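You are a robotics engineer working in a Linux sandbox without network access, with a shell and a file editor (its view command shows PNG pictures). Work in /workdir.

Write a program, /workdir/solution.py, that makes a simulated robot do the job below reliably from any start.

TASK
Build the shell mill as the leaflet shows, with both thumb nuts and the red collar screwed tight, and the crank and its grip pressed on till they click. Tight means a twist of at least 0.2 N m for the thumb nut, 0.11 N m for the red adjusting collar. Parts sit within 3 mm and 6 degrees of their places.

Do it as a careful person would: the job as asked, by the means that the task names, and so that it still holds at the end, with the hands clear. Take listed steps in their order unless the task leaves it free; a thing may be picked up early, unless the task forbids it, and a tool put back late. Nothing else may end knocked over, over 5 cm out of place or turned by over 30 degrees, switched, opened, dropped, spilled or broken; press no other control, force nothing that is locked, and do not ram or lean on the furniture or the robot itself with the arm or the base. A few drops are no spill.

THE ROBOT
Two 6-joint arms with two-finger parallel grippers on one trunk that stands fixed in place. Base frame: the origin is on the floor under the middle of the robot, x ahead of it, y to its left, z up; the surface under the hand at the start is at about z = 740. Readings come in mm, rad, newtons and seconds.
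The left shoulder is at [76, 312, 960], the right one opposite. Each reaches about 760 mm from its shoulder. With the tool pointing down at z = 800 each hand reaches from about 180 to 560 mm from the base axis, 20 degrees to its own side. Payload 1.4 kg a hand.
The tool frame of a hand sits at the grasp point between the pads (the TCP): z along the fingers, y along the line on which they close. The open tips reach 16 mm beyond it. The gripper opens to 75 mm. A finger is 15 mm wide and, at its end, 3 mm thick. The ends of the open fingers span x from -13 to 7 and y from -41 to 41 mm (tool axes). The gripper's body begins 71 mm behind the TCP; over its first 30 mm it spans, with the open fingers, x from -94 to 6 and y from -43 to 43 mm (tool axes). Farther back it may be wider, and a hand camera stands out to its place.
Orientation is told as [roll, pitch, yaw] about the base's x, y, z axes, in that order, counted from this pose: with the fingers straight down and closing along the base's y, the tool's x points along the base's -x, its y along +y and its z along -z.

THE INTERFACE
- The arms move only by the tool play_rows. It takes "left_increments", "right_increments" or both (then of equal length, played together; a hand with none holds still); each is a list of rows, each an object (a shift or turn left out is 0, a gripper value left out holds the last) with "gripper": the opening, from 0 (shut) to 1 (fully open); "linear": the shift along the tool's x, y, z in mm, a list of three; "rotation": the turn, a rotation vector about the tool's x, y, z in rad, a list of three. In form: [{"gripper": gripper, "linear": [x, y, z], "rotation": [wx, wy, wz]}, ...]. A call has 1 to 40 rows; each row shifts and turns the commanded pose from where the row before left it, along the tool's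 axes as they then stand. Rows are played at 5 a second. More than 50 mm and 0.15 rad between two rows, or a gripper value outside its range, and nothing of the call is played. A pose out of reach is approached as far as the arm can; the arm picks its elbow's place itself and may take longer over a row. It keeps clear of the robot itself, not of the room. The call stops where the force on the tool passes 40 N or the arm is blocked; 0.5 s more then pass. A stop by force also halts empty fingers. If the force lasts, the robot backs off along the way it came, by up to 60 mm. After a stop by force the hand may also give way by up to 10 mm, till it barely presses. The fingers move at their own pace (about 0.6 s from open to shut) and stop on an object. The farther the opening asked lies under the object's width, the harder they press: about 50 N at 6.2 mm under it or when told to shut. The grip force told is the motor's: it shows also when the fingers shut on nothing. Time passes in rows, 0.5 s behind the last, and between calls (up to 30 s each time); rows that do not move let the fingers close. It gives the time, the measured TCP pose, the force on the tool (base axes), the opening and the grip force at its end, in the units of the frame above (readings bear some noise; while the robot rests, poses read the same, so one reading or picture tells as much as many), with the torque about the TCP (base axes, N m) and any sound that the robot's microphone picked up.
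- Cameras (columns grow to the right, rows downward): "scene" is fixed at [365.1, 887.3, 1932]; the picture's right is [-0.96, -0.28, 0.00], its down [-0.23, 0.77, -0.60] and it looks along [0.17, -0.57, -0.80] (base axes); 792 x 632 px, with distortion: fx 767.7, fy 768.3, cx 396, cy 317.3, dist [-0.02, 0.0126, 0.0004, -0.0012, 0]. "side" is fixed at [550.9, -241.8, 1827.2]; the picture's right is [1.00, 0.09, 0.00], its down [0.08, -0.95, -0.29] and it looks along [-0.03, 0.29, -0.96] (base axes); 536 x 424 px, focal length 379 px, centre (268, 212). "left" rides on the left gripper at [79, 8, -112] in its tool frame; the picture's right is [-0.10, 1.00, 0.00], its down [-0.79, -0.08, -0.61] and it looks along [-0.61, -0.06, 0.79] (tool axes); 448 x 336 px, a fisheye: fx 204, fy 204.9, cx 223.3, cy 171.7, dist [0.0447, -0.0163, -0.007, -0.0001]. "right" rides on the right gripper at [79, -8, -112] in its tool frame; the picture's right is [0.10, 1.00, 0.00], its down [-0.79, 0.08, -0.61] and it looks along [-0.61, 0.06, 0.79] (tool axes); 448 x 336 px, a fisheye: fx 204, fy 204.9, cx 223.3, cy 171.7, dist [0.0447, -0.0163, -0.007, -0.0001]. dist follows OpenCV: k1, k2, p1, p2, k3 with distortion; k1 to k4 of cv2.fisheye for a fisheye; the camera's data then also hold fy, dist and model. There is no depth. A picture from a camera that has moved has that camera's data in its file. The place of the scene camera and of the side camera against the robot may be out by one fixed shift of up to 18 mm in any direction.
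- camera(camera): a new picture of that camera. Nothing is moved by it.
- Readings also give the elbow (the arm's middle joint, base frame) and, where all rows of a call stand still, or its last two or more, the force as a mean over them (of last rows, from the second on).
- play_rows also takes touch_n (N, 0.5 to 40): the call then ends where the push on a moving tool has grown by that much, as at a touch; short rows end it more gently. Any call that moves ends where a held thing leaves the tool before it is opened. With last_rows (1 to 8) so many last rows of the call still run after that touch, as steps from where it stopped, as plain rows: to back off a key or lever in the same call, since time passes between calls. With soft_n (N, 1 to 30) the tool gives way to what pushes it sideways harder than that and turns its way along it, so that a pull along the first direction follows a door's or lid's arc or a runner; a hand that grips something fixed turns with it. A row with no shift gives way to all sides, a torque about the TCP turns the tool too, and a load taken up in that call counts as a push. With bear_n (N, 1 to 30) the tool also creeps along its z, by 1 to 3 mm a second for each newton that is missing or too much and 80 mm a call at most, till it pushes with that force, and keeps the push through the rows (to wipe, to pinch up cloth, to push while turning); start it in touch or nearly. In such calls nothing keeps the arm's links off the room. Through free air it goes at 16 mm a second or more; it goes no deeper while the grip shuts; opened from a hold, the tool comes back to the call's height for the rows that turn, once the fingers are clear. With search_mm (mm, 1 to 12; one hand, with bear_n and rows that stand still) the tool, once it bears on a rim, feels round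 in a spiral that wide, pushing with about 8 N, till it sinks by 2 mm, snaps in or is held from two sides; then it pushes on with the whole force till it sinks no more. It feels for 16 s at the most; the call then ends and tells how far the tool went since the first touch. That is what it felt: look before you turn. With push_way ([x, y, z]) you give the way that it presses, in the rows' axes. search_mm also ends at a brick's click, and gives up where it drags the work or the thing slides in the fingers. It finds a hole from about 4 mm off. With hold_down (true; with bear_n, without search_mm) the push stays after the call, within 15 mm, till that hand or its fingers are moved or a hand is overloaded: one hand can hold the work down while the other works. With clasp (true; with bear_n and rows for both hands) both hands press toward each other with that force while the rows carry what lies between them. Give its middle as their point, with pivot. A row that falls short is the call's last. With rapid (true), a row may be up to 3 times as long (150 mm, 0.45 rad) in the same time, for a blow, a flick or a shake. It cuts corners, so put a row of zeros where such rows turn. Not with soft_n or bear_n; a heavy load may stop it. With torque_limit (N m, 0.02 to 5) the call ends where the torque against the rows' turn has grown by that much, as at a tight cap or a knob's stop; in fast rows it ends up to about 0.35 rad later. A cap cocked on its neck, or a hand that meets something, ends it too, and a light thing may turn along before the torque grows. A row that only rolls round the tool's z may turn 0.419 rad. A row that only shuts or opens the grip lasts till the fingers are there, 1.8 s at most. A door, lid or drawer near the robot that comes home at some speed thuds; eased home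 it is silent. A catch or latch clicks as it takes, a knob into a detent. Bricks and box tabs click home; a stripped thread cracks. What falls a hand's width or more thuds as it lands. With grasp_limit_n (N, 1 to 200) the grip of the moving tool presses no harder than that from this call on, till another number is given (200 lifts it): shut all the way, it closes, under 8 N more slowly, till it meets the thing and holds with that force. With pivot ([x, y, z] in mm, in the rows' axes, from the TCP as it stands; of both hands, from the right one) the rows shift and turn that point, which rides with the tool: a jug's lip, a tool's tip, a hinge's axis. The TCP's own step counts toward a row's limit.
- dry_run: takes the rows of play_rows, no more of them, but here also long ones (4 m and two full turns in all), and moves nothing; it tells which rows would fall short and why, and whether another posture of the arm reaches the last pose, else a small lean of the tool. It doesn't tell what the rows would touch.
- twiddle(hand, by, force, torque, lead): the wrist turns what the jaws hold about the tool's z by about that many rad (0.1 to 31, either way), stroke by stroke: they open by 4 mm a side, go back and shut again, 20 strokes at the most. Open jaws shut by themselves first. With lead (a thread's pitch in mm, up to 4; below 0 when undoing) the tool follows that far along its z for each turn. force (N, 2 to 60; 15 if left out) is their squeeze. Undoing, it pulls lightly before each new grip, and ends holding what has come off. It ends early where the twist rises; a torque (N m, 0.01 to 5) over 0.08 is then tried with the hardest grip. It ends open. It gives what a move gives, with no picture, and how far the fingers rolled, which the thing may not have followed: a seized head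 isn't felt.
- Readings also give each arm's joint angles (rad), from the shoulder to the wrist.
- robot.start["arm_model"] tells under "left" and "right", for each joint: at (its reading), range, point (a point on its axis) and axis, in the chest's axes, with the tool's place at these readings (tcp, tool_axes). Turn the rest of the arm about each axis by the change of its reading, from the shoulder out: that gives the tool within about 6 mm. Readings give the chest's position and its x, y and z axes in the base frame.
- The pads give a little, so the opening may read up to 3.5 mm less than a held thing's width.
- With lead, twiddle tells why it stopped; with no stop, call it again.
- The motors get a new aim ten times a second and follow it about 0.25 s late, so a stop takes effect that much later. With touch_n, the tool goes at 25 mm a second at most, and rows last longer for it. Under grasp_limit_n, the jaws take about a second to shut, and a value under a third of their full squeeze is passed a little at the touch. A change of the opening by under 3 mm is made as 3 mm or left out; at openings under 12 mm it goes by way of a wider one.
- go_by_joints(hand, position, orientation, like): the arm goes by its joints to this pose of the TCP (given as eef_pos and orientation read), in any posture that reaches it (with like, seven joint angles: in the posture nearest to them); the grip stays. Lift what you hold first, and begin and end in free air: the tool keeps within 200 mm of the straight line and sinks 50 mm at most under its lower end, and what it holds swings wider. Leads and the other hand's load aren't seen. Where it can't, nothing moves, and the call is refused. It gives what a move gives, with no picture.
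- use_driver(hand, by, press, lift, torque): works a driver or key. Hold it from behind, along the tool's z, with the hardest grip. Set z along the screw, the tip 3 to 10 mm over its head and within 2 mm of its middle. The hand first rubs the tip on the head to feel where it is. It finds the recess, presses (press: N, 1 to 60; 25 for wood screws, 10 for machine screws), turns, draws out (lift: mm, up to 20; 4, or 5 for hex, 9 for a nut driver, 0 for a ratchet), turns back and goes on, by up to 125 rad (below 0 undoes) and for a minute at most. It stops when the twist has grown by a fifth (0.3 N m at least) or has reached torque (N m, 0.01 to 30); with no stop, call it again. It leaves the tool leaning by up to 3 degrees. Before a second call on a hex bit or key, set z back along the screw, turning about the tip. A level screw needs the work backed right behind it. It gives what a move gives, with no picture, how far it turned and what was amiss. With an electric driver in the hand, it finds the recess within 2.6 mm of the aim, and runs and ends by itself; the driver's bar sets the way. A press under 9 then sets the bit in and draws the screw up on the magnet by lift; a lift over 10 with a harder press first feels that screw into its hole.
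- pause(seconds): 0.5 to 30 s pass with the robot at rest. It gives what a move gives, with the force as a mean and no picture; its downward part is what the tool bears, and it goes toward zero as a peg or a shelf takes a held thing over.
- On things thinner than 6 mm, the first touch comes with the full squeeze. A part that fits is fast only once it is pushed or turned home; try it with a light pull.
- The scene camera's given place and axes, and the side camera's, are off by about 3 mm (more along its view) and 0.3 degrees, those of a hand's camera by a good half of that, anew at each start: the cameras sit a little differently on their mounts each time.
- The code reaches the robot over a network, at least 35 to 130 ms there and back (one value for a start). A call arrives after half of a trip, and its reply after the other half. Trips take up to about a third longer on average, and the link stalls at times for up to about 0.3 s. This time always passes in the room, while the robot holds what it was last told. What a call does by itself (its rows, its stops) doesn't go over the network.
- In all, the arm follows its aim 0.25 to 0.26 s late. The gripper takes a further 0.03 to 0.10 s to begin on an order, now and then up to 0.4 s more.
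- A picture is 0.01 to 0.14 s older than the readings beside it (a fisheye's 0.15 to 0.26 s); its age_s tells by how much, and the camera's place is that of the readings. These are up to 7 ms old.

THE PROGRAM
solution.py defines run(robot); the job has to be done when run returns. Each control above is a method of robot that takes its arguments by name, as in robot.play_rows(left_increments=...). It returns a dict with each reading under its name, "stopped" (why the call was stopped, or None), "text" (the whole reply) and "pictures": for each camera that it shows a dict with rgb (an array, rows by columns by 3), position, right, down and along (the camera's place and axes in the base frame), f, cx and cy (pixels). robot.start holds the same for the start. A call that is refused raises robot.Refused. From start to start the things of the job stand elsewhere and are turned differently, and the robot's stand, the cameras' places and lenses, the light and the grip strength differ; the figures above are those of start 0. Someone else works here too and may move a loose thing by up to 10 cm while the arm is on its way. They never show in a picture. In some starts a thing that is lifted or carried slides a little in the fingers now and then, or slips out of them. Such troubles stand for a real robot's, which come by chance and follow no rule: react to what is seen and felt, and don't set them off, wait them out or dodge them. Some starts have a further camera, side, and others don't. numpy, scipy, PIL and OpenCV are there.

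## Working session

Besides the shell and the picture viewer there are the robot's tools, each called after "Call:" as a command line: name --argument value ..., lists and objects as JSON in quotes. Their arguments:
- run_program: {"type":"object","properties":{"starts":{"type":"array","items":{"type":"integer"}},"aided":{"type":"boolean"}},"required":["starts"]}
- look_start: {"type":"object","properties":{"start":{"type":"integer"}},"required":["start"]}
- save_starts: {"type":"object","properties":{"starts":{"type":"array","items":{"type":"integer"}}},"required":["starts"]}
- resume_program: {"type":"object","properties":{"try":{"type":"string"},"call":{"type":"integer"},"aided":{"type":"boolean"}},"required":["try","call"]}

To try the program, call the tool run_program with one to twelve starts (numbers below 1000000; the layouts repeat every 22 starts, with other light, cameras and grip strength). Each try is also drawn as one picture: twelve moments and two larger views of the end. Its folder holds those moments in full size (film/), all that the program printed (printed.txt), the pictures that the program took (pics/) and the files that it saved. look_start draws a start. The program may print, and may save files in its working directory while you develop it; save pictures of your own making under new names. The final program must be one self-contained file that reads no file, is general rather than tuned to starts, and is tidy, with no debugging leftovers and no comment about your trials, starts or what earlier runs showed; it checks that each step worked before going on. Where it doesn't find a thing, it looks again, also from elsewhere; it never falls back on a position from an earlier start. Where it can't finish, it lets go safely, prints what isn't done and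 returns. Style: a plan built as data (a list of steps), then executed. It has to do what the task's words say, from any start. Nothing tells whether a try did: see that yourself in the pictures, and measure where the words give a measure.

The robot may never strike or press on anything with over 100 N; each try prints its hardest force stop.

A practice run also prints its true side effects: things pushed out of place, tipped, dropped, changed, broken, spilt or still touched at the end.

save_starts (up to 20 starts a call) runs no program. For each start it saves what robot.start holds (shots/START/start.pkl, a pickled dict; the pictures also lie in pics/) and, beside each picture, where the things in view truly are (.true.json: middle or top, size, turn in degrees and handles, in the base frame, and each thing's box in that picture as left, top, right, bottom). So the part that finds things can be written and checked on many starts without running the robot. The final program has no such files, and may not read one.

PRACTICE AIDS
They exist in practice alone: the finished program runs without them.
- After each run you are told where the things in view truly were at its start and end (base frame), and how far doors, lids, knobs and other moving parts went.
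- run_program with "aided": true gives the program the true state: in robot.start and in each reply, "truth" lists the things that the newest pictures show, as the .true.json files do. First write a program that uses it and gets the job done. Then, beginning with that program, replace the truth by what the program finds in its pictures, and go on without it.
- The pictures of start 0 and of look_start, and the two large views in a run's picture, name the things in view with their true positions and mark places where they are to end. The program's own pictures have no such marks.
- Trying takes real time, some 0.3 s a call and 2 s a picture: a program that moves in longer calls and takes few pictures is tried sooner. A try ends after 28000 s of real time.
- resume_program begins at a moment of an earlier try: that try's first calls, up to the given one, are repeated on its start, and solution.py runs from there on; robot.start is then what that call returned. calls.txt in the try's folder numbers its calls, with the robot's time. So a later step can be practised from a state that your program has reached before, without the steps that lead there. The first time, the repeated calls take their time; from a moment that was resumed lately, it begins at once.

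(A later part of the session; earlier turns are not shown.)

```bash
cd /workdir && cat src/find.py
```

```text
# ---------------------------------------------------------------- finding loose parts

# Mean and spread of log(red / green), log(blue / green) and log(green), counted from the board's colour.
PAINTS = {
    "board": ((0.0, 0.0, 0.0), (0.04, 0.045, 0.18)),
    "table": ((0.13, -0.13, -0.28), (0.05, 0.08, 0.18)),
    "wood": ((0.18, -0.2, -0.45), (0.09, 0.11, 0.45)),
    "steel": ((-0.05, 0.12, -0.4), (0.11, 0.18, 0.5)),
    "grey": ((-0.16, 0.31, -0.3), (0.07, 0.09, 0.35)),
    "white": ((-0.16, 0.28, 0.35), (0.08, 0.1, 0.3)),
    "brass": ((0.14, -0.72, -0.45), (0.12, 0.24, 0.5)),
    "yellow": ((-0.01, -0.5, 0.05), (0.06, 0.2, 0.3)),
    "orange": ((0.45, -0.36, -0.35), (0.12, 0.16, 0.4)),
    "red": ((0.8, 0.12, -0.8), (0.2, 0.12, 0.4)),
    "green": ((-0.68, -0.1, -0.7), (0.25, 0.09, 0.45)),
    "blue": ((-0.35, 0.65, -0.8), (0.15, 0.2, 0.4)),
}
PAINT = {name: index for index, name in enumerate(PAINTS)}
BENCH = np.array([[-276.0, -600.0], [260.0, 560.0]])
GOLDEN_ANGLE = 2.39996
COMPASS = np.array([swung(swung(*np.eye(3)[:2], GOLDEN_ANGLE * k)[0], UP, math.asin(k / 60))[0]
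                    for k in np.arange(-59.5, 60)])
EDGE_SAMPLES, PAINT_SAMPLES = 44, 16


def lattice(low, high, step):
    """Points of a level grid, as an array of rows by columns by 3."""
    x, y = np.meshgrid(*(np.arange(a, b + 0.1, step) for a, b in zip(low, high)), indexing="ij")
    return np.stack([x, y, 0 * x], -1)


def sample(image, uv, layer=()):
    column, row = (np.clip(uv[..., k] + 0.5, 0, image.shape[-1 - k] - 1).astype(np.int32) for k in (0, 1))
    return image[(*layer, row, column)]


@cache
def aspects(shape):
    """For each direction of the compass: points on edges, points a little along these, and painted points."""
    points, paints, count = [], [], np.arange(300)
    for direction in COMPASS:
        eye = shape.middle + 300 * direction
        edges, ways = shape.edges(eye, 1.5)
        disc = swung(*np.linalg.svd(direction[None])[2][1:], GOLDEN_ANGLE * count)[0] * np.sqrt(count / 300)[:, None]
        rays = unit(shape.middle + shape.radius * disc - eye)
        depth, solid = shape.cast(eye, rays)
        hits = np.flatnonzero(np.isfinite(depth))
        hits = hits[np.linspace(0, len(hits) - 1, PAINT_SAMPLES).astype(int)]
        pick = np.linspace(0, len(edges) - 1, EDGE_SAMPLES).astype(int)
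        points.append(np.vstack([edges[pick], edges[pick] + ways[pick], eye + rays[hits] * depth[hits, None]]))
        paints.append([PAINT[shape.solids[index].paint] for index in solid[hits]])
    return np.array(points, np.float32), np.array(paints)


@dataclass
class Offer:
    """A pose in which a shape may lie."""
    score: float
    shape: Shape
    place: np.ndarray
    doubts: dict

    def meets(self, other):
        return (self.shape.distance(apply(inverse(self.place) @ other.place, other.shape.skin)) < 3).mean() > 0.05


class Chart:
    """A view with the odds of each paint at each pixel, and the pixels that nothing known covers."""

    def __init__(self, world, view):
        self.view, eye = view, view.pose[:3, 3]
        pixels = lattice((0, 0), np.array(view.rgb.shape[:2]) - 1, 2)[..., 1::-1] + 0.5
        self.rays = view.rays(pixels) @ view.pose[:3, :3].T
        self.open = view.shows(pixels)
        for shape, place in view.hands + [(thing.shape, thing.pose) for thing in world.things]:
            self.cover(shape, place)
        shades = np.log(cv2.GaussianBlur(view.rgb.astype(np.float32), (0, 0), 0.7) + 12)
        uv = view.project(apply(world.plank.pose, lattice(*BOARD, 20).reshape(-1, 3)))
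        uv = uv[sample(self.free, uv)]
        if len(uv):
            shades -= np.median(sample(shades.transpose(2, 0, 1), uv, [slice(None)]), 1)
        tints = shades @ np.array([[1, 0, 0], [-1, -1, 1], [0, 1, 0]], np.float32)
        odds = np.array([np.exp(-0.5 * (((tints - mean) / spread) ** 2).sum(-1)) / spread.prod()
                         for mean, spread in np.float32(list(PAINTS.values()))])
        self.paints = (255 * odds / (odds + 0.5 * (odds[0] + odds[1]) + 4)).astype(np.uint8)
        angle, strength = view.edges
        ground = eye + self.rays * (eye[2] - world.plank.pose[2, 3]) / np.maximum(-self.rays[..., 2:], 1e-3)
        on_table = apply(inverse(world.plank.pose), ground)[..., 0] > BENCH[0, 0]
        strength = np.clip(strength / 20 - 0.3, 0, 1) * self.free * on_table.repeat(2, 0).repeat(2, 1)
        total, *aligned = (cv2.GaussianBlur(strength * part, (0, 0), 5)
                           for part in (1, np.cos(2 * angle), np.sin(2 * angle)))
        self.busy = total - 0.75 * np.hypot(*aligned)

    def cover(self, shape, place):
        eye = apply(inverse(place), self.view.pose[:3, 3])
        self.open[self.open] = np.isinf(shape.cast(eye, self.rays[self.open] @ place[:3, :3])[0])
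        self.free = cv2.erode(self.open.repeat(2, 0).repeat(2, 1).astype(np.uint8), np.ones((5, 5))) > 0


class Finder:
    """Finds loose parts in several views by their paint and their edges."""

    def __init__(self, world, views):
        self.world, self.charts = world, [Chart(world, view) for view in views]
        self.grid = apply(world.plank.pose, lattice(*BENCH, 4))
        self.grid[..., 2] = world.floor(self.grid) + 12
        self.pixels = [view.project(self.grid) for view in views]
        self.nearness = [(300 / norm(self.grid - view.pose[:3, 3])) ** 4 for view in views]
        paper = [PAINT["grey"], PAINT["white"]]
        pale = self.from_above([chart.paints[paper].max(0) / 255 for chart in self.charts], 1e-3)
        pale = cv2.morphologyEx((pale > 0.5).astype(np.uint8), cv2.MORPH_CLOSE, np.ones((5, 9)))
        _, labels, stats, _ = cv2.connectedComponentsWithStats(cv2.morphologyEx(pale, cv2.MORPH_OPEN, np.ones((9, 19))))
        self.clutter = (labels > 0) & (stats[labels, cv2.CC_STAT_AREA] > 400)

    def leaflet(self):
        """Along the mill's y: how far behind the mill the table is free."""
        x, y = (np.arange(low, high + 0.1, 4) for low, high in BENCH.T)
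        behind = np.where(self.clutter & (x[:, None] > BOARD[1, 0]) & (y > -300), x[:, None], x[-1]).min(0)
        return y, cv2.erode(behind[None], np.ones((1, 11)))[0] - 4

    def weights(self):
        return np.array([sample(chart.free, uv) for chart, uv in zip(self.charts, self.pixels)]) * self.nearness

    def from_above(self, images, caution=0.2):
        """One image for each chart, merged into a map of the bench."""
        weights, values = self.weights(), [sample(image, uv) for image, uv in zip(images, self.pixels)]
        return (weights * values).sum(0) / (weights.sum(0) + caution)

    def spots(self, shape, count):
        """Where a shape was last seen and the places that look most like it, each with the charts that show it best."""
        painted = self.from_above([chart.paints[PAINT[shape.solids[0].paint]] / 255 for chart in self.charts])
        uncluttered = 1 - cv2.dilate(self.clutter * 1.0, np.ones((13, 13)))
        busy = self.from_above([chart.busy for chart in self.charts]) * uncluttered
        heat = cv2.GaussianBlur((painted + 0.03) * busy, (0, 0), shape.radius / 10, borderType=cv2.BORDER_CONSTANT)
        for body in self.world.parts.values():
            if body.shape is shape and body.lost:
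                heat.flat[norm((self.grid - body.last_seen)[..., :2]).argmin()] += 1
                count += 1
        for _ in range(count):
            spot = self.grid.reshape(-1, 3)[heat.argmax()]
            near = norm(self.grid - spot) < 0.7 * shape.radius + 16
            heat[near] = 0
            yield spot, [self.charts[index] for index in np.argsort(-self.weights()[:, near].sum(1))[:3]]

    def lay(self, shape, rest, numbers):
        """Poses on the bench for rows of x, y, yaw and a tilt that counts only across a step."""
        places = pose(yawed(numbers[:, 2]) @ rest, numbers[:, :3] * [1, 1, 0]) @ pose(position=-shape.middle)
        skin = shape.skin[::1 + len(shape.skin) // 70]
        points = apply(places, skin)
        heights = self.world.floor(points)
        slope = ((heights.mean(1, keepdims=True) - heights)[..., None] * points).mean(1).round(3) * [1, 1, 0]
        downhill = np.sign(slope) * (abs(slope) == abs(slope).max(1, keepdims=True))
        rotations = turn(np.cross(UP, downhill) * numbers[:, 3:]) @ places[:, :3, :3]
        places = pose(rotations, numbers[:, :3] * [1, 1, 0]) @ pose(position=-shape.middle)
        points = apply(places, skin)
        return shifted(places, UP * (self.world.floor(points) - points[..., 2]).max(1, keepdims=True))

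    @staticmethod
    def score(shape, places, charts, blur):
        """How well the charts back each of these poses."""
        (points, paints), sums, counts = aspects(shape), 0.0, 0.3
        for chart in charts:
            view = chart.view
            aspect = ((apply(inverse(places), [view.pose[:3, 3]])[:, 0] - shape.middle) @ COMPASS.T).argmax(1)
            local = (inverse(view.pose) @ places).astype(np.float32)
            uv = view.pixels(points[aspect] @ local[:, :3, :3].transpose(0, 2, 1) + local[:, None, :3, 3])
            edges, ahead, painted = np.split(uv, [EDGE_SAMPLES, 2 * EDGE_SAMPLES], 1)
            signs = (view.edge_score(edges, (ahead - edges)[..., ::-1] * [1, -1], blur),
                     sample(chart.paints, painted, [paints[aspect]]) / 255)
            free = sample(chart.free, edges), sample(chart.free, painted)
            sums = sums + np.array([(sign * shown).mean(1) for sign, shown in zip(signs, free)])
            counts = counts + np.array([shown.mean(1) for shown in free])
        edges, paint = sums / counts
        return (edges + 0.02 * blur) * (paint + 0.5)

    def search(self, shape, rest, spot, charts, crowd):
        """The score and the pose of the best fit near a spot, for a shape that lies on one of its sides."""
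        random = self.world.random
        numbers = random.normal([*spot[:2], 0, 0.2], [2 + 0.22 * shape.radius] * 2 + [9, 0.35],
                                (int(crowd * (2 + shape.radius / 8)), 4))
        for blur in (5.0, 2.5, 2.5, 2.5, 1.2, 1.2)[int(shape.radius < 25):]:
            places = self.lay(shape, rest, numbers)
            scores = self.score(shape, places, charts, blur)
            best = numbers[np.argsort(-scores)[:crowd // 5]]
            steps = random.normal(size=(crowd, 4)) * [1, 1, 2 / shape.radius, 2 / shape.radius] * blur * 0.6
            numbers = np.vstack([best, best[(random.random(crowd) ** 2 * len(best)).astype(int)] + steps])
        return scores.max(), places[scores.argmax()]

    def offer(self, shape, place, charts):
        outline = apply(place, shape.middle + (shape.skin - shape.middle) * (1 + 3 / shape.radius))
        loose = np.ptp(self.world.floor(outline)) > 1 or abs(place[2, 2]) < 0.9
        doubts = dict(tilt=5.0, height=1.5) if loose else dict(tilt=0.3, height=0.2)
        place, support = refine([chart.view for chart in charts], shape, place, [self.world.plank, *self.world.things],
                                spreads(yaw=6.0, level=3.0, **doubts))
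        score = (self.score(shape, place[None], charts, 1.2)[0] + support) / 2
        on_table = apply(inverse(self.world.plank.pose) @ place, shape.middle)[0] > BENCH[0, 0]
        return Offer(on_table * score * (0.95 + 0.05 * place[2, 2]), shape, place, doubts)

    def offers(self, kind, count, rounds):
        """The best fits of a kind at each of its likeliest spots."""
        tries = [(self.search(kind.shape, rest, spot, charts, 50), rest, spot, charts)
                 for spot, charts in self.spots(kind.shape, count) for rest in kind.rests]
        bar = 0.6 * max(score for (score, _), *_ in tries)
        for (score, place), rest, spot, charts in tries:
            if score > bar:
                yield self.offer(kind.shape, place, charts)
                for _ in range(rounds):
                    yield self.offer(kind.shape, self.search(kind.shape, rest, spot, charts, 120)[1], charts)

    def share_out(self, bodies, count, rounds, least):
        """Gives each body a site of its own, so that together they fit best."""
        kinds = dict.fromkeys(body.kind for body in bodies)
        offers = [offer for kind in kinds for offer in self.offers(kind, count, rounds)]
        sites, best, scores = [], {}, np.zeros((len(bodies), len(offers) + len(bodies)))
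        for offer in sorted(offers, key=lambda offer: -offer.score):
            site = next((index for index, first in enumerate(sites) if first.meets(offer)), len(sites))
            if site == len(sites):
                sites.append(offer)
            for row, body in enumerate(bodies):
                if body.shape is offer.shape:
                    scores[row, site] = best.setdefault((row, site), offer).score
        for row, site in zip(*linear_sum_assignment(-np.maximum(scores, 0.22))):
            body = bodies[row]
            body.score = scores[row, site]
            if body.score > least:
                body.put(best[row, site].place, level=1.5, yaw=120 / body.shape.radius, **best[row, site].doubts)
                for chart in self.charts:
                    chart.cover(body.shape, body.pose)

    def find(self, bodies):
        """Places the large parts first, and among these the clearest first, as each find hides false leads."""
        for radius, *thoroughness in ((30, 4, 1, 0.46), (0, 5, 1, 0.46), (0, 5, 2, 0.36), (0, 4, 5, 0.22)):
            self.share_out([body for body in bodies if not body.known and body.shape.radius > radius], *thoroughness)
```

```bash
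cd /workdir && cat src/job.py
```

```text
# ---------------------------------------------------------------- looking and handling

SURVEY = ((-165, 75), (-165, 230), (-165, 400), (20, 400), (20, 230), (105, 20))
SURE_FIND, SHOVE = 0.45, 45.0


def lean_of(place):
    return math.acos(np.clip(place[2, 2], -1, 1)) / DEGREE


def tipping_of(kind, place):
    """By how many degrees a part tips over at least when it is let go in a pose."""
    return min(abs(lean_of(rest) - lean_of(place)) for rest in kind.rests)


class Bench(World):
    """Moves the arms about the bench, finds the parts, picks them up and puts them down."""

    def travel(self, arm, goals):
        """Goes by the roomiest way to one of the goals (joint angles); after repeated setbacks a tight one will do."""
        for margin, goal in itertools.product((18, 10, 5, 2, 0, -2)[:4 + self.setbacks // 2], goals):
            pace = np.clip(4 + 2 * margin, 8, 25 if arm.held else 40)
            path = Space(self, arm).path(goal, pace, margin) if np.isfinite(goal).all() else None
            if path is not None:
                arm.arrive(path)
                return
        raise Setback(f"the {arm.name} arm finds no clear way")

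    def park(self, arm):
        if abs(arm.joints - arm.home).max() > 0.15:
            self.travel(arm, [arm.home])

    def shut_jaws(self, arm):
        """Shuts the empty jaws, which then hide less from the camera; first leaves whatever is between them."""
        if arm.gap > 5:
            if Space(self, arm).room(np.tile(arm.joints, (6, 1)), np.linspace(0, arm.gap, 6)).min() < 8:
                self.park(arm)
            arm.set_gap(0.0)

    def view(self, arm, points, cost, subject=None):
        """Looks at points from the best place that the arm's camera can get to."""
        self.park(self.other(arm))
        self.travel(arm, Space(self, arm).viewpoints(np.array(points), cost, subject)[:6])
        return self.look(arm.name, skip=[subject])

    def nearer_arm(self, point):
        return min(self.arms.values(), key=lambda arm: norm(point - SHOULDER[arm.name]))

    def get_bearings(self):
        """Finds the mill, and learns from a few looks at it how each arm differs from its readings."""
        fixed = [name for name in self.cameras if name not in self.arms]
        for name in (*fixed, *self.arms):
            fit, place = self.find_mill(self.snap(name))
            if fit > 0.5:
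                break
        else:
            raise Setback("the mill's base isn't to be seen")
        for body in (self.mill, self.plank, self.sockets):
            body.put(place)
        for name, spot in HOLDERS.items():
            self.parts[name].put(place @ pose(position=spot), tilt=1.0, level=0.5, height=0.1)
        for arm in self.arms.values():
            arm.arrive(Space(self, arm).line(arm.joints, arm.home, 40.0))
        for name in fixed:
            self.look(name)
        for arm in self.arms.values():
            back = unit((SHOULDER[arm.name] - self.mill.middle) * [1, 1, 0])
            for swing, reach, rise in ((0.0, 250, 250), (-0.4, 170, 190), (0.35, 230, 120)):
                wish = yawed(swing * SIDE[arm.name]) @ back * reach + UP * rise
                view = self.view(arm, [self.mill.middle], lambda offsets: norm(offsets - wish) / 50, self.plank)
                self.lock([view], arm.fingers)
            arm.set_gap(0.0)

    def overview(self, arm, point, swing=0.0):
        """A view of a point on the bench, taken from high enough to pass over anything that lies there."""
        wish = yawed(swing) @ unit((SHOULDER[arm.name] - point) * [1, 1, 0]) * 110 + UP * 250
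        x, y, _ = apply(inverse(self.mill.pose), point)
        if x > PLATE[1, 0] and abs(y) < PLATE[1, 1]:
            wish = yawed(swing / 2) @ [-30, SIDE[arm.name] * 200, 230]
        return self.view(arm, [point], lambda offsets: norm(offsets - wish) / 50 + 10 * (offsets[:, 2] < 205))

    def survey(self):
        return [self.overview(arm, apply(self.plank.pose, [x, SIDE[arm.name] * y, 0]))
                for arm in reversed(self.arms.values()) for x, y in SURVEY]

    def close_ups(self, body, count):
        """Near views of a part from directions that differ well."""
        arm, views = self.nearer_arm(body.middle), []
        points = apply(body.pose, body.shape.skin[::1 + len(body.shape.skin) // 20])
        self.shut_jaws(arm)

        def cost(offsets):
            alike = sum(np.exp(4 * (unit(offsets) @ unit(view.pose[:3, 3] - body.middle) - 1)) for view in views)
            return abs(norm(offsets) - 100 - 1.5 * body.shape.radius) / 50 + 3 * alike - unit(offsets)[:, 2]

        for _ in range(count):
            views.append(self.view(arm, points, cost, body))
        return views

    def find_parts(self, bodies, views, sure=np.inf):
        """Finds parts in views, and looks closer at all but those that stand upright and score as sure."""
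        studied = {}
        for _ in range(4):
            for body in bodies:
                body.put(None)
            Finder(self, views).find(bodies)
            print("found", *(f"{b.name}:{b.score:.2f}" + (f"(t{lean_of(b.pose):.0f})" if b.known and lean_of(b.pose) > 2 else "") for b in bodies))  #DEV
            bodies = [body for body in bodies if not body.known or body.score < sure or lean_of(body.pose) > 8]
            fresh = [body for body in bodies if body.known and norm(body.middle - studied.get(body, np.inf)) > 25]
            if not fresh:
                break
            for body in sorted(fresh, key=lambda body: -body.middle[1]):
                studied[body] = body.middle
                views = views + self.close_ups(body, 3)

    def take_stock(self):
        views = self.survey()
        self.leaflet = Finder(self, views).leaflet()
        self.find_parts([body for body in self.parts.values() if not body.known], views, SURE_FIND)

    def prepare(self):
        self.get_bearings()
        self.take_stock()

    def unsettle(self):
        """Allows for a small slide of the mill on its board."""
        self.mill.doubt(level=0.8, yaw=0.4)

    def check_mill(self, views):
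        """Makes sure that the views show the mill where it is believed to be; if not, finds it anew."""
        if max(view.supports.get(self.mill, 0.0) for view in views) < SUPPORTED:
            before = self.mill.pose
            for spread in (8.0, 25.0, 45.0):
                self.mill.put(before, level=spread, yaw=spread / 3)
                if self.lock(views, [self.mill])[self.mill] > 0.38:
                    raise Setback("the mill has been moved")
            self.mill.put(before, level=1.0, yaw=0.5)

    def seek(self, body):
        """Finds a part that isn't where it was believed to be: first near there, then all over the bench."""
        body.put(None)
        views = []
        if body.last_seen is not None:
            point = np.append(body.last_seen[:2], self.plank.pose[2, 3])
            views = [self.overview(self.nearer_arm(point), point, swing) for swing in (-0.8, 0.8)]
            self.find_parts([body], views)
        if not body.known or body.score < SURE_FIND:
            body.put(None)
            self.find_parts([body], views + self.survey())
        if not body.known:
            raise Setback(f"the {body.name} isn't to be seen")

    def confirm(self, body):
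        """Makes sure by a near view where a loose part lies."""
        for least in (0.3, 0.18):
            if not (body.known and body.score):
                self.seek(body)
            views = self.close_ups(body, 1)
            body.doubt(level=1.0, yaw=2.0, tilt=1.5 * (body.name in HOLDERS))
            body.score = self.lock(views, [body])[body]
            print("  confirm", body.name, round(body.score, 2))  #DEV
            if body.score > least:
                return
            body.put(None)
        raise Setback(f"the {body.name} isn't where it seemed to be")

    def free_spots(self, body, keep_clear=()):
        """The roomiest spots of the board for a part, and a tree of all that is in the way on it."""
        radius, spots = body.shape.radius, []
        others = np.vstack([self.surfaces([body]), *keep_clear])
        grid = apply(self.plank.pose, lattice(BOARD[0] + radius + 4, BOARD[1] - radius - 4, 10).reshape(-1, 3))
        tree = KDTree(others[:, :2])
        merit = np.minimum(tree.query(grid[:, :2])[0] - radius, 70) - 0.02 * norm(grid - body.middle)
        while len(spots) < 12 and merit.max() > -30:
            spots.append(grid[merit.argmax()])
            merit[norm(grid - spots[-1]) < 70] = -np.inf
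        return spots, tree

    def halts(self, body, rests, keep_clear=()):
        """Stops on free spots of the board."""
        (spots, tree), shape, stops = self.free_spots(body, keep_clear), body.shape, []
        for spot, rest in itertools.product(spots, rests):
            repeats = body.kind.repeats if abs(rest[2, 2]) > 0.99 else 1
            for yaw in np.radians(np.arange(0, 360 / repeats, 30) if repeats else [0]):
                place = pose(yawed(yaw) @ rest, spot) @ pose(position=-shape.middle)
                skin = apply(place, shape.skin)
                if tree.query(skin[::3, :2])[0].min() > 10:
                    cost = lean_of(place) / 180 + tipping_of(body.kind, place) / 5
                    stops.append(Stop(shifted(place, UP * (spot[2] - skin[:, 2].min())), UP * 30, cost=cost))
        return stops

    def reach_for(self, arm, body, grasp, width):
        """Brings the open jaws round a part from above."""
        self.park(self.other(arm))
        arm.set_gap(width + SPARE_GAP)
        tips = apply(body.pose @ grasp, FINGER_RIM)[:, 2].min()
        over = min(apply(body.pose, body.shape.skin)[:, 2].max() - tips, 90) + 12
        self.travel(arm, [arm.joints_at(shifted(body.pose @ grasp, UP * over))])
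        for height, pace in ((8, 8.0), (0, 3.0)):
            support = self.lock([self.look(arm.name, skip=[body])], [body])[body]
            print(f"  hover {support:.2f}")  #DEV
            if height and support < 0.35 * min(body.score, 0.6):
                raise Setback(f"the {body.name} has been moved")
            arm.glide(shifted(body.pose @ grasp, UP * height), pace)
        for _ in range(2):
            miss = (inverse(body.pose @ grasp) @ arm.tool)[:3, 3]
            print("  grasp miss", arm.tool[:3, :3] @ miss)  #DEV
            if norm(miss[::2]) < 1.5:
                break
            arm.glide(body.pose @ grasp, pace=3.0)

    def grip(self, arm, body, grasp, bite):
        """Shuts the jaws, which centre the part and turn it square to themselves."""
        arm.set_gap(0.0, grasp_limit_n=FULL_SQUEEZE)
        print("  gap", arm.gap, bite.width, arm.reply[arm.name + "_finger_force"])  #DEV
        if not -min(4.5, 0.7 * bite.width) < arm.gap - bite.width < 2:
            raise Setback(f"the jaws didn't close on the {body.name} as planned")
        body.hand_to(arm)
        arm.hold(body)
        flat = len(bite.headings) < 3
        self.belief.loosen(body.slot, np.array([0.05, 0.012, 0.05 * flat + 0.01, 0.4, 3.0, 0.4]))
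        point, across = apply(body.local, bite.point), (body.local @ grasp)[:3, 1]
        link = np.hstack([spin(np.eye(3), apply(body.local, body.pivot), point), slide(np.eye(3))])
        axes = np.eye(3)[::2] if flat else unit(np.cross(body.local[:3, 2], [0, 1, 0]))[None]
        self.belief.measure(self.belief.widen(body.slot, np.vstack([link[4], axes @ link[:3]])),
                            [-point[1], *axes @ np.cross(across, [0, 1, 0])], [0.3] + [0.01] * len(axes))

    def take(self, body, move):
        self.reach_for(move.arm, body, move.grasp, move.bite.width)
        self.grip(move.arm, body, move.grasp, move.bite)

    def track(self, arm, views):
        """Finds how the held part sits in the jaws, also if it has slid."""
        body = arm.held
        for shift, angle in ((0.5, 0.015), (5.0, 0.17)):
            before = body.local
            self.belief.loosen(body.slot, np.array([angle / 5, angle, angle / 5, shift, shift / 10, shift]))
            support = self.lock(views, [body])[body]
            slid = norm(apply(body.local, body.pivot) - apply(before, body.pivot))
            swing = norm(turn_vector(inverse(before) @ body.local))
            print(f"  track {support:.2f} slid {slid:.1f} {swing / DEGREE:.1f}" + " WIDE" * (shift > 1))  #DEV
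            if support > SUPPORTED and slid < 1.5 and swing < 0.03:
                break

    def steer(self, arm, place, **options):
        arm.glide(place @ inverse(arm.held.local), **options)

    def carry(self, arm, place):
        self.travel(arm, [arm.joints_at(place @ inverse(arm.held.local))])

    def let_go(self, arm, way):
        """Opens the jaws and draws the hand away."""
        if arm.held:
            arm.held.hand_to(None)
            arm.hold(None)
        goal = shifted(arm.tool, way)
        arm.set_gap(arm.gap + SPARE_GAP)
        arm.glide(goal)

    def put_down(self, arm, place):
        body = arm.held
        self.carry(arm, shifted(place, UP * 25))
        self.track(arm, [self.look(arm.name)])
        self.steer(arm, shifted(place, UP * 6))
        self.steer(arm, shifted(place, -UP), pace=2.0, free=False)
        self.let_go(arm, UP * 35)
        body.put(place, level=2.5, yaw=5.0, tilt=0.3 + lean_of(place) / 30, height=0.3)
        if tipping_of(body.kind, place) > 4:
            body.put(None)
        self.look(arm.name)

    def set_aside(self, arm):
        """Puts the held part down on a free spot, as nearly upright as the hold allows."""
        body, space = arm.held, Space(self, arm, [arm.held])
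        spots, tree = self.free_spots(body)
        headings, pitches = (grid.ravel() * DEGREE for grid in np.meshgrid(range(-90, 91, 15), range(-30, 90, 2)))
        places = pose(attitude(headings, pitches) @ body.local[:3, :3]) @ pose(position=-body.pivot)
        skin = body.shape.skin[ConvexHull(body.shape.skin).vertices]
        places = shifted(places, -UP * apply(places, skin)[..., 2].min(1, keepdims=True))
        places = shifted(places, np.array(spots)[:, None]).reshape(-1, 4, 4)
        joints = [arm.joints_at(shifted(places, UP * height) @ inverse(body.local)) for height in (0, 35)]
        costs = strain(arm, joints[0]) + strain(arm, joints[1]) + 10 * np.arccos(np.clip(places[:, 2, 2], -1, 1))
        tried = np.argsort(costs)[:np.isfinite(costs).sum()]
        for index in tried[space.link_room(joints[0][tried], np.full(len(tried), arm.gap)) > 5][:400]:
            lift = max(0.0, 2 - space.floor_room(arm.frames(joints[0][[index]])[2], arm.gap)[0])
            if (lift < 8 and tree.query(apply(places[index], skin)[:, :2])[0].min() > 10
                    and space.room(joints[0][[index]], arm.gap + SPARE_GAP, floor_worth=np.nan)[0] > 5):
                return self.put_down(arm, shifted(places[index], UP * lift))
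        raise Setback(f"there is no place to put the {body.name} down")

    def headroom(self, body, place):
        """How far a part has to rise from a pose to be clear of all that stands under it or reaches through it."""
        others, own = self.surfaces([body]), apply(place, [body.pivot, *body.shape.skin])
        under = KDTree(own[:, :2]).query(others[:, :2], distance_upper_bound=8)[0] < 8
        return others[under, 2].max(initial=0.0) + 14 - own[:, 2].min()

    def next_move(self, body, start, goals, keep_clear):
        """The first move toward the goals; failing that, one that tips the part over toward upright."""
        router, lean = Router(self, body), lean_of(body.pose)
        rests = [rest for rest in body.kind.rests if lean_of(rest) < lean + 15]
        halts = cache(partial(self.halts, body, rests, keep_clear))
        try:
            return router.first_move(start, goals, halts)
        except Setback:
            tipped = [turn([0, -angle * DEGREE, 0]) @ rest for rest in rests for angle in (40, 55, 70, 85)
                      if lean_of(rest) > max(angle, lean - 15)]
            if not tipped:
                raise
            return router.first_move(start, self.halts(body, tipped, keep_clear), halts)

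    def shoves(self, arm, body):
        """Clear pushes of the shut jaws against a part: the cost, the tool's first pose and its way."""
        skin, before, after = apply(body.pose, body.shape.skin), Space(self, arm), Space(self, arm, [body])
        attitudes = attitude(*(grid.ravel() * DEGREE for grid in np.meshgrid(range(-90, 91, 15), range(5, 50, 10))))
        tightest, lowest = min(after.tree.query(skin)[0].min(), 4) - 1, min(self.open_air(skin).min(), 0) - 2
        for way in circle(1, 0.39):
            swept = skin + np.linspace(0.2, 1, 5)[:, None, None] * way * SHOVE
            gaps, ahead = after.tree.query(swept)[0], apply(inverse(self.plank.pose), swept[-1])[:, 0]
            if gaps.min() < tightest or self.open_air(swept).min() < lowest or ahead.min() < BOARD[0, 0]:
                continue
            spot = (body.middle + self.random.choice(skin)) / 2
            rear = ((skin - spot) @ way)[abs((skin - spot) @ np.cross(UP, way)) < 12].min(initial=0.0)
            tip = np.append((spot + way * (rear - 16))[:2], skin[:, 2].min() + 7)
            tools = pose(attitudes, tip) @ pose(position=-16 * UP)
            first, last, over = (arm.joints_at(shifted(tools, shift)) for shift in (0, way * (SHOVE + 10), UP * 40))
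            costs = strain(arm, first) + strain(arm, last) + strain(arm, over)
            tried = np.flatnonzero(np.isfinite(costs))
            if len(tried):
                rooms = [space.room(joints[tried], 0.0, 10.0, FLOOR_WORTH)
                         for space, joints in ((before, first), (after, last), (before, over))]
                costs += norm(swept[-1].mean(0) - SHOULDER[arm.name]) / 30 - min(gaps[-1].min(), 60) / 20
                yield from ((costs[k], tools[k], way * (SHOVE + 10)) for k in tried[np.min(rooms, 0) > 3])

    def shove(self, body):
        """Pushes a part that can't be taken where it lies toward more open ground, if there is room for that."""
        arm = self.nearer_arm(body.middle)
        self.park(self.other(arm))
        self.shut_jaws(arm)
        for _, tool, way in sorted(self.shoves(arm, body), key=lambda shove: shove[0])[:1]:
            print("  shove", body.name, way.round())  #DEV
            self.travel(arm, [arm.joints_at(shifted(tool, UP * 40))])
            self.lock([self.look(arm.name, skip=[body])], [body])
            arm.glide(tool, pace=5.0)
            body.put(shifted(body.pose, way))
            body.put(None)
            arm.glide(shifted(tool, way), pace=4.0, free=False)
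            arm.glide(shifted(tool, 0.8 * way + UP * 50))

    def fetch(self, body, goals, keep_clear=()):
        """Takes a part in a hold that suits one of the goals, putting it down on the way if need be."""
        for _ in range(6):
            self.confirm(body)
            start = Stop(body.pose, UP * max(32.0, self.headroom(body, body.pose)))
            move = None
            try:
                move = self.next_move(body, start, goals, keep_clear)
                self.take(body, move)
            except Setback:
                if body.middle[2] < self.plank.pose[2, 3] + 35:
                    stuck = not move and body.score > 0.35 and self.setbacks > 2
                    body.score = 0.0  # it may lie otherwise than it seemed to, so it is to be found anew
                    if stuck:
                        self.shove(body)
                raise
            move.arm.glide(shifted(move.arm.tool, start.way))
            self.track(move.arm, [self.look(move.arm.name)])
            if move.stop in goals:
                return move
            self.put_down(move.arm, move.place)
        raise Setback(f"the {body.name} can't be turned the right way")

    def move_to_free_spot(self, body, keep_clear=()):
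        move = self.fetch(body, self.halts(body, body.kind.rests[:1], keep_clear), keep_clear)
        self.put_down(move.arm, move.place)

    def clear_way(self, body, places):
        """Moves the other loose parts out of the room that a part takes up in these poses."""
        swept = apply(places, body.shape.skin).reshape(-1, 3)
        for part in self.parts.values():
            if part is not body and part.known and KDTree(swept).query(apply(part.pose, part.shape.skin))[0].min() < 12:
                self.move_to_free_spot(part, [swept])
        return swept

    def free_hands(self):
        """Puts down what is still held and parks the arms."""
        for arm in sorted(self.arms.values(), key=lambda arm: (bool(arm.held), arm.gap)):
            if arm.held:
                self.track(arm, [self.look(arm.name)])
                self.set_aside(arm)
            elif arm.gap > 2:
                arm.set_gap(arm.gap + SPARE_GAP / 2)
            self.park(arm)
```

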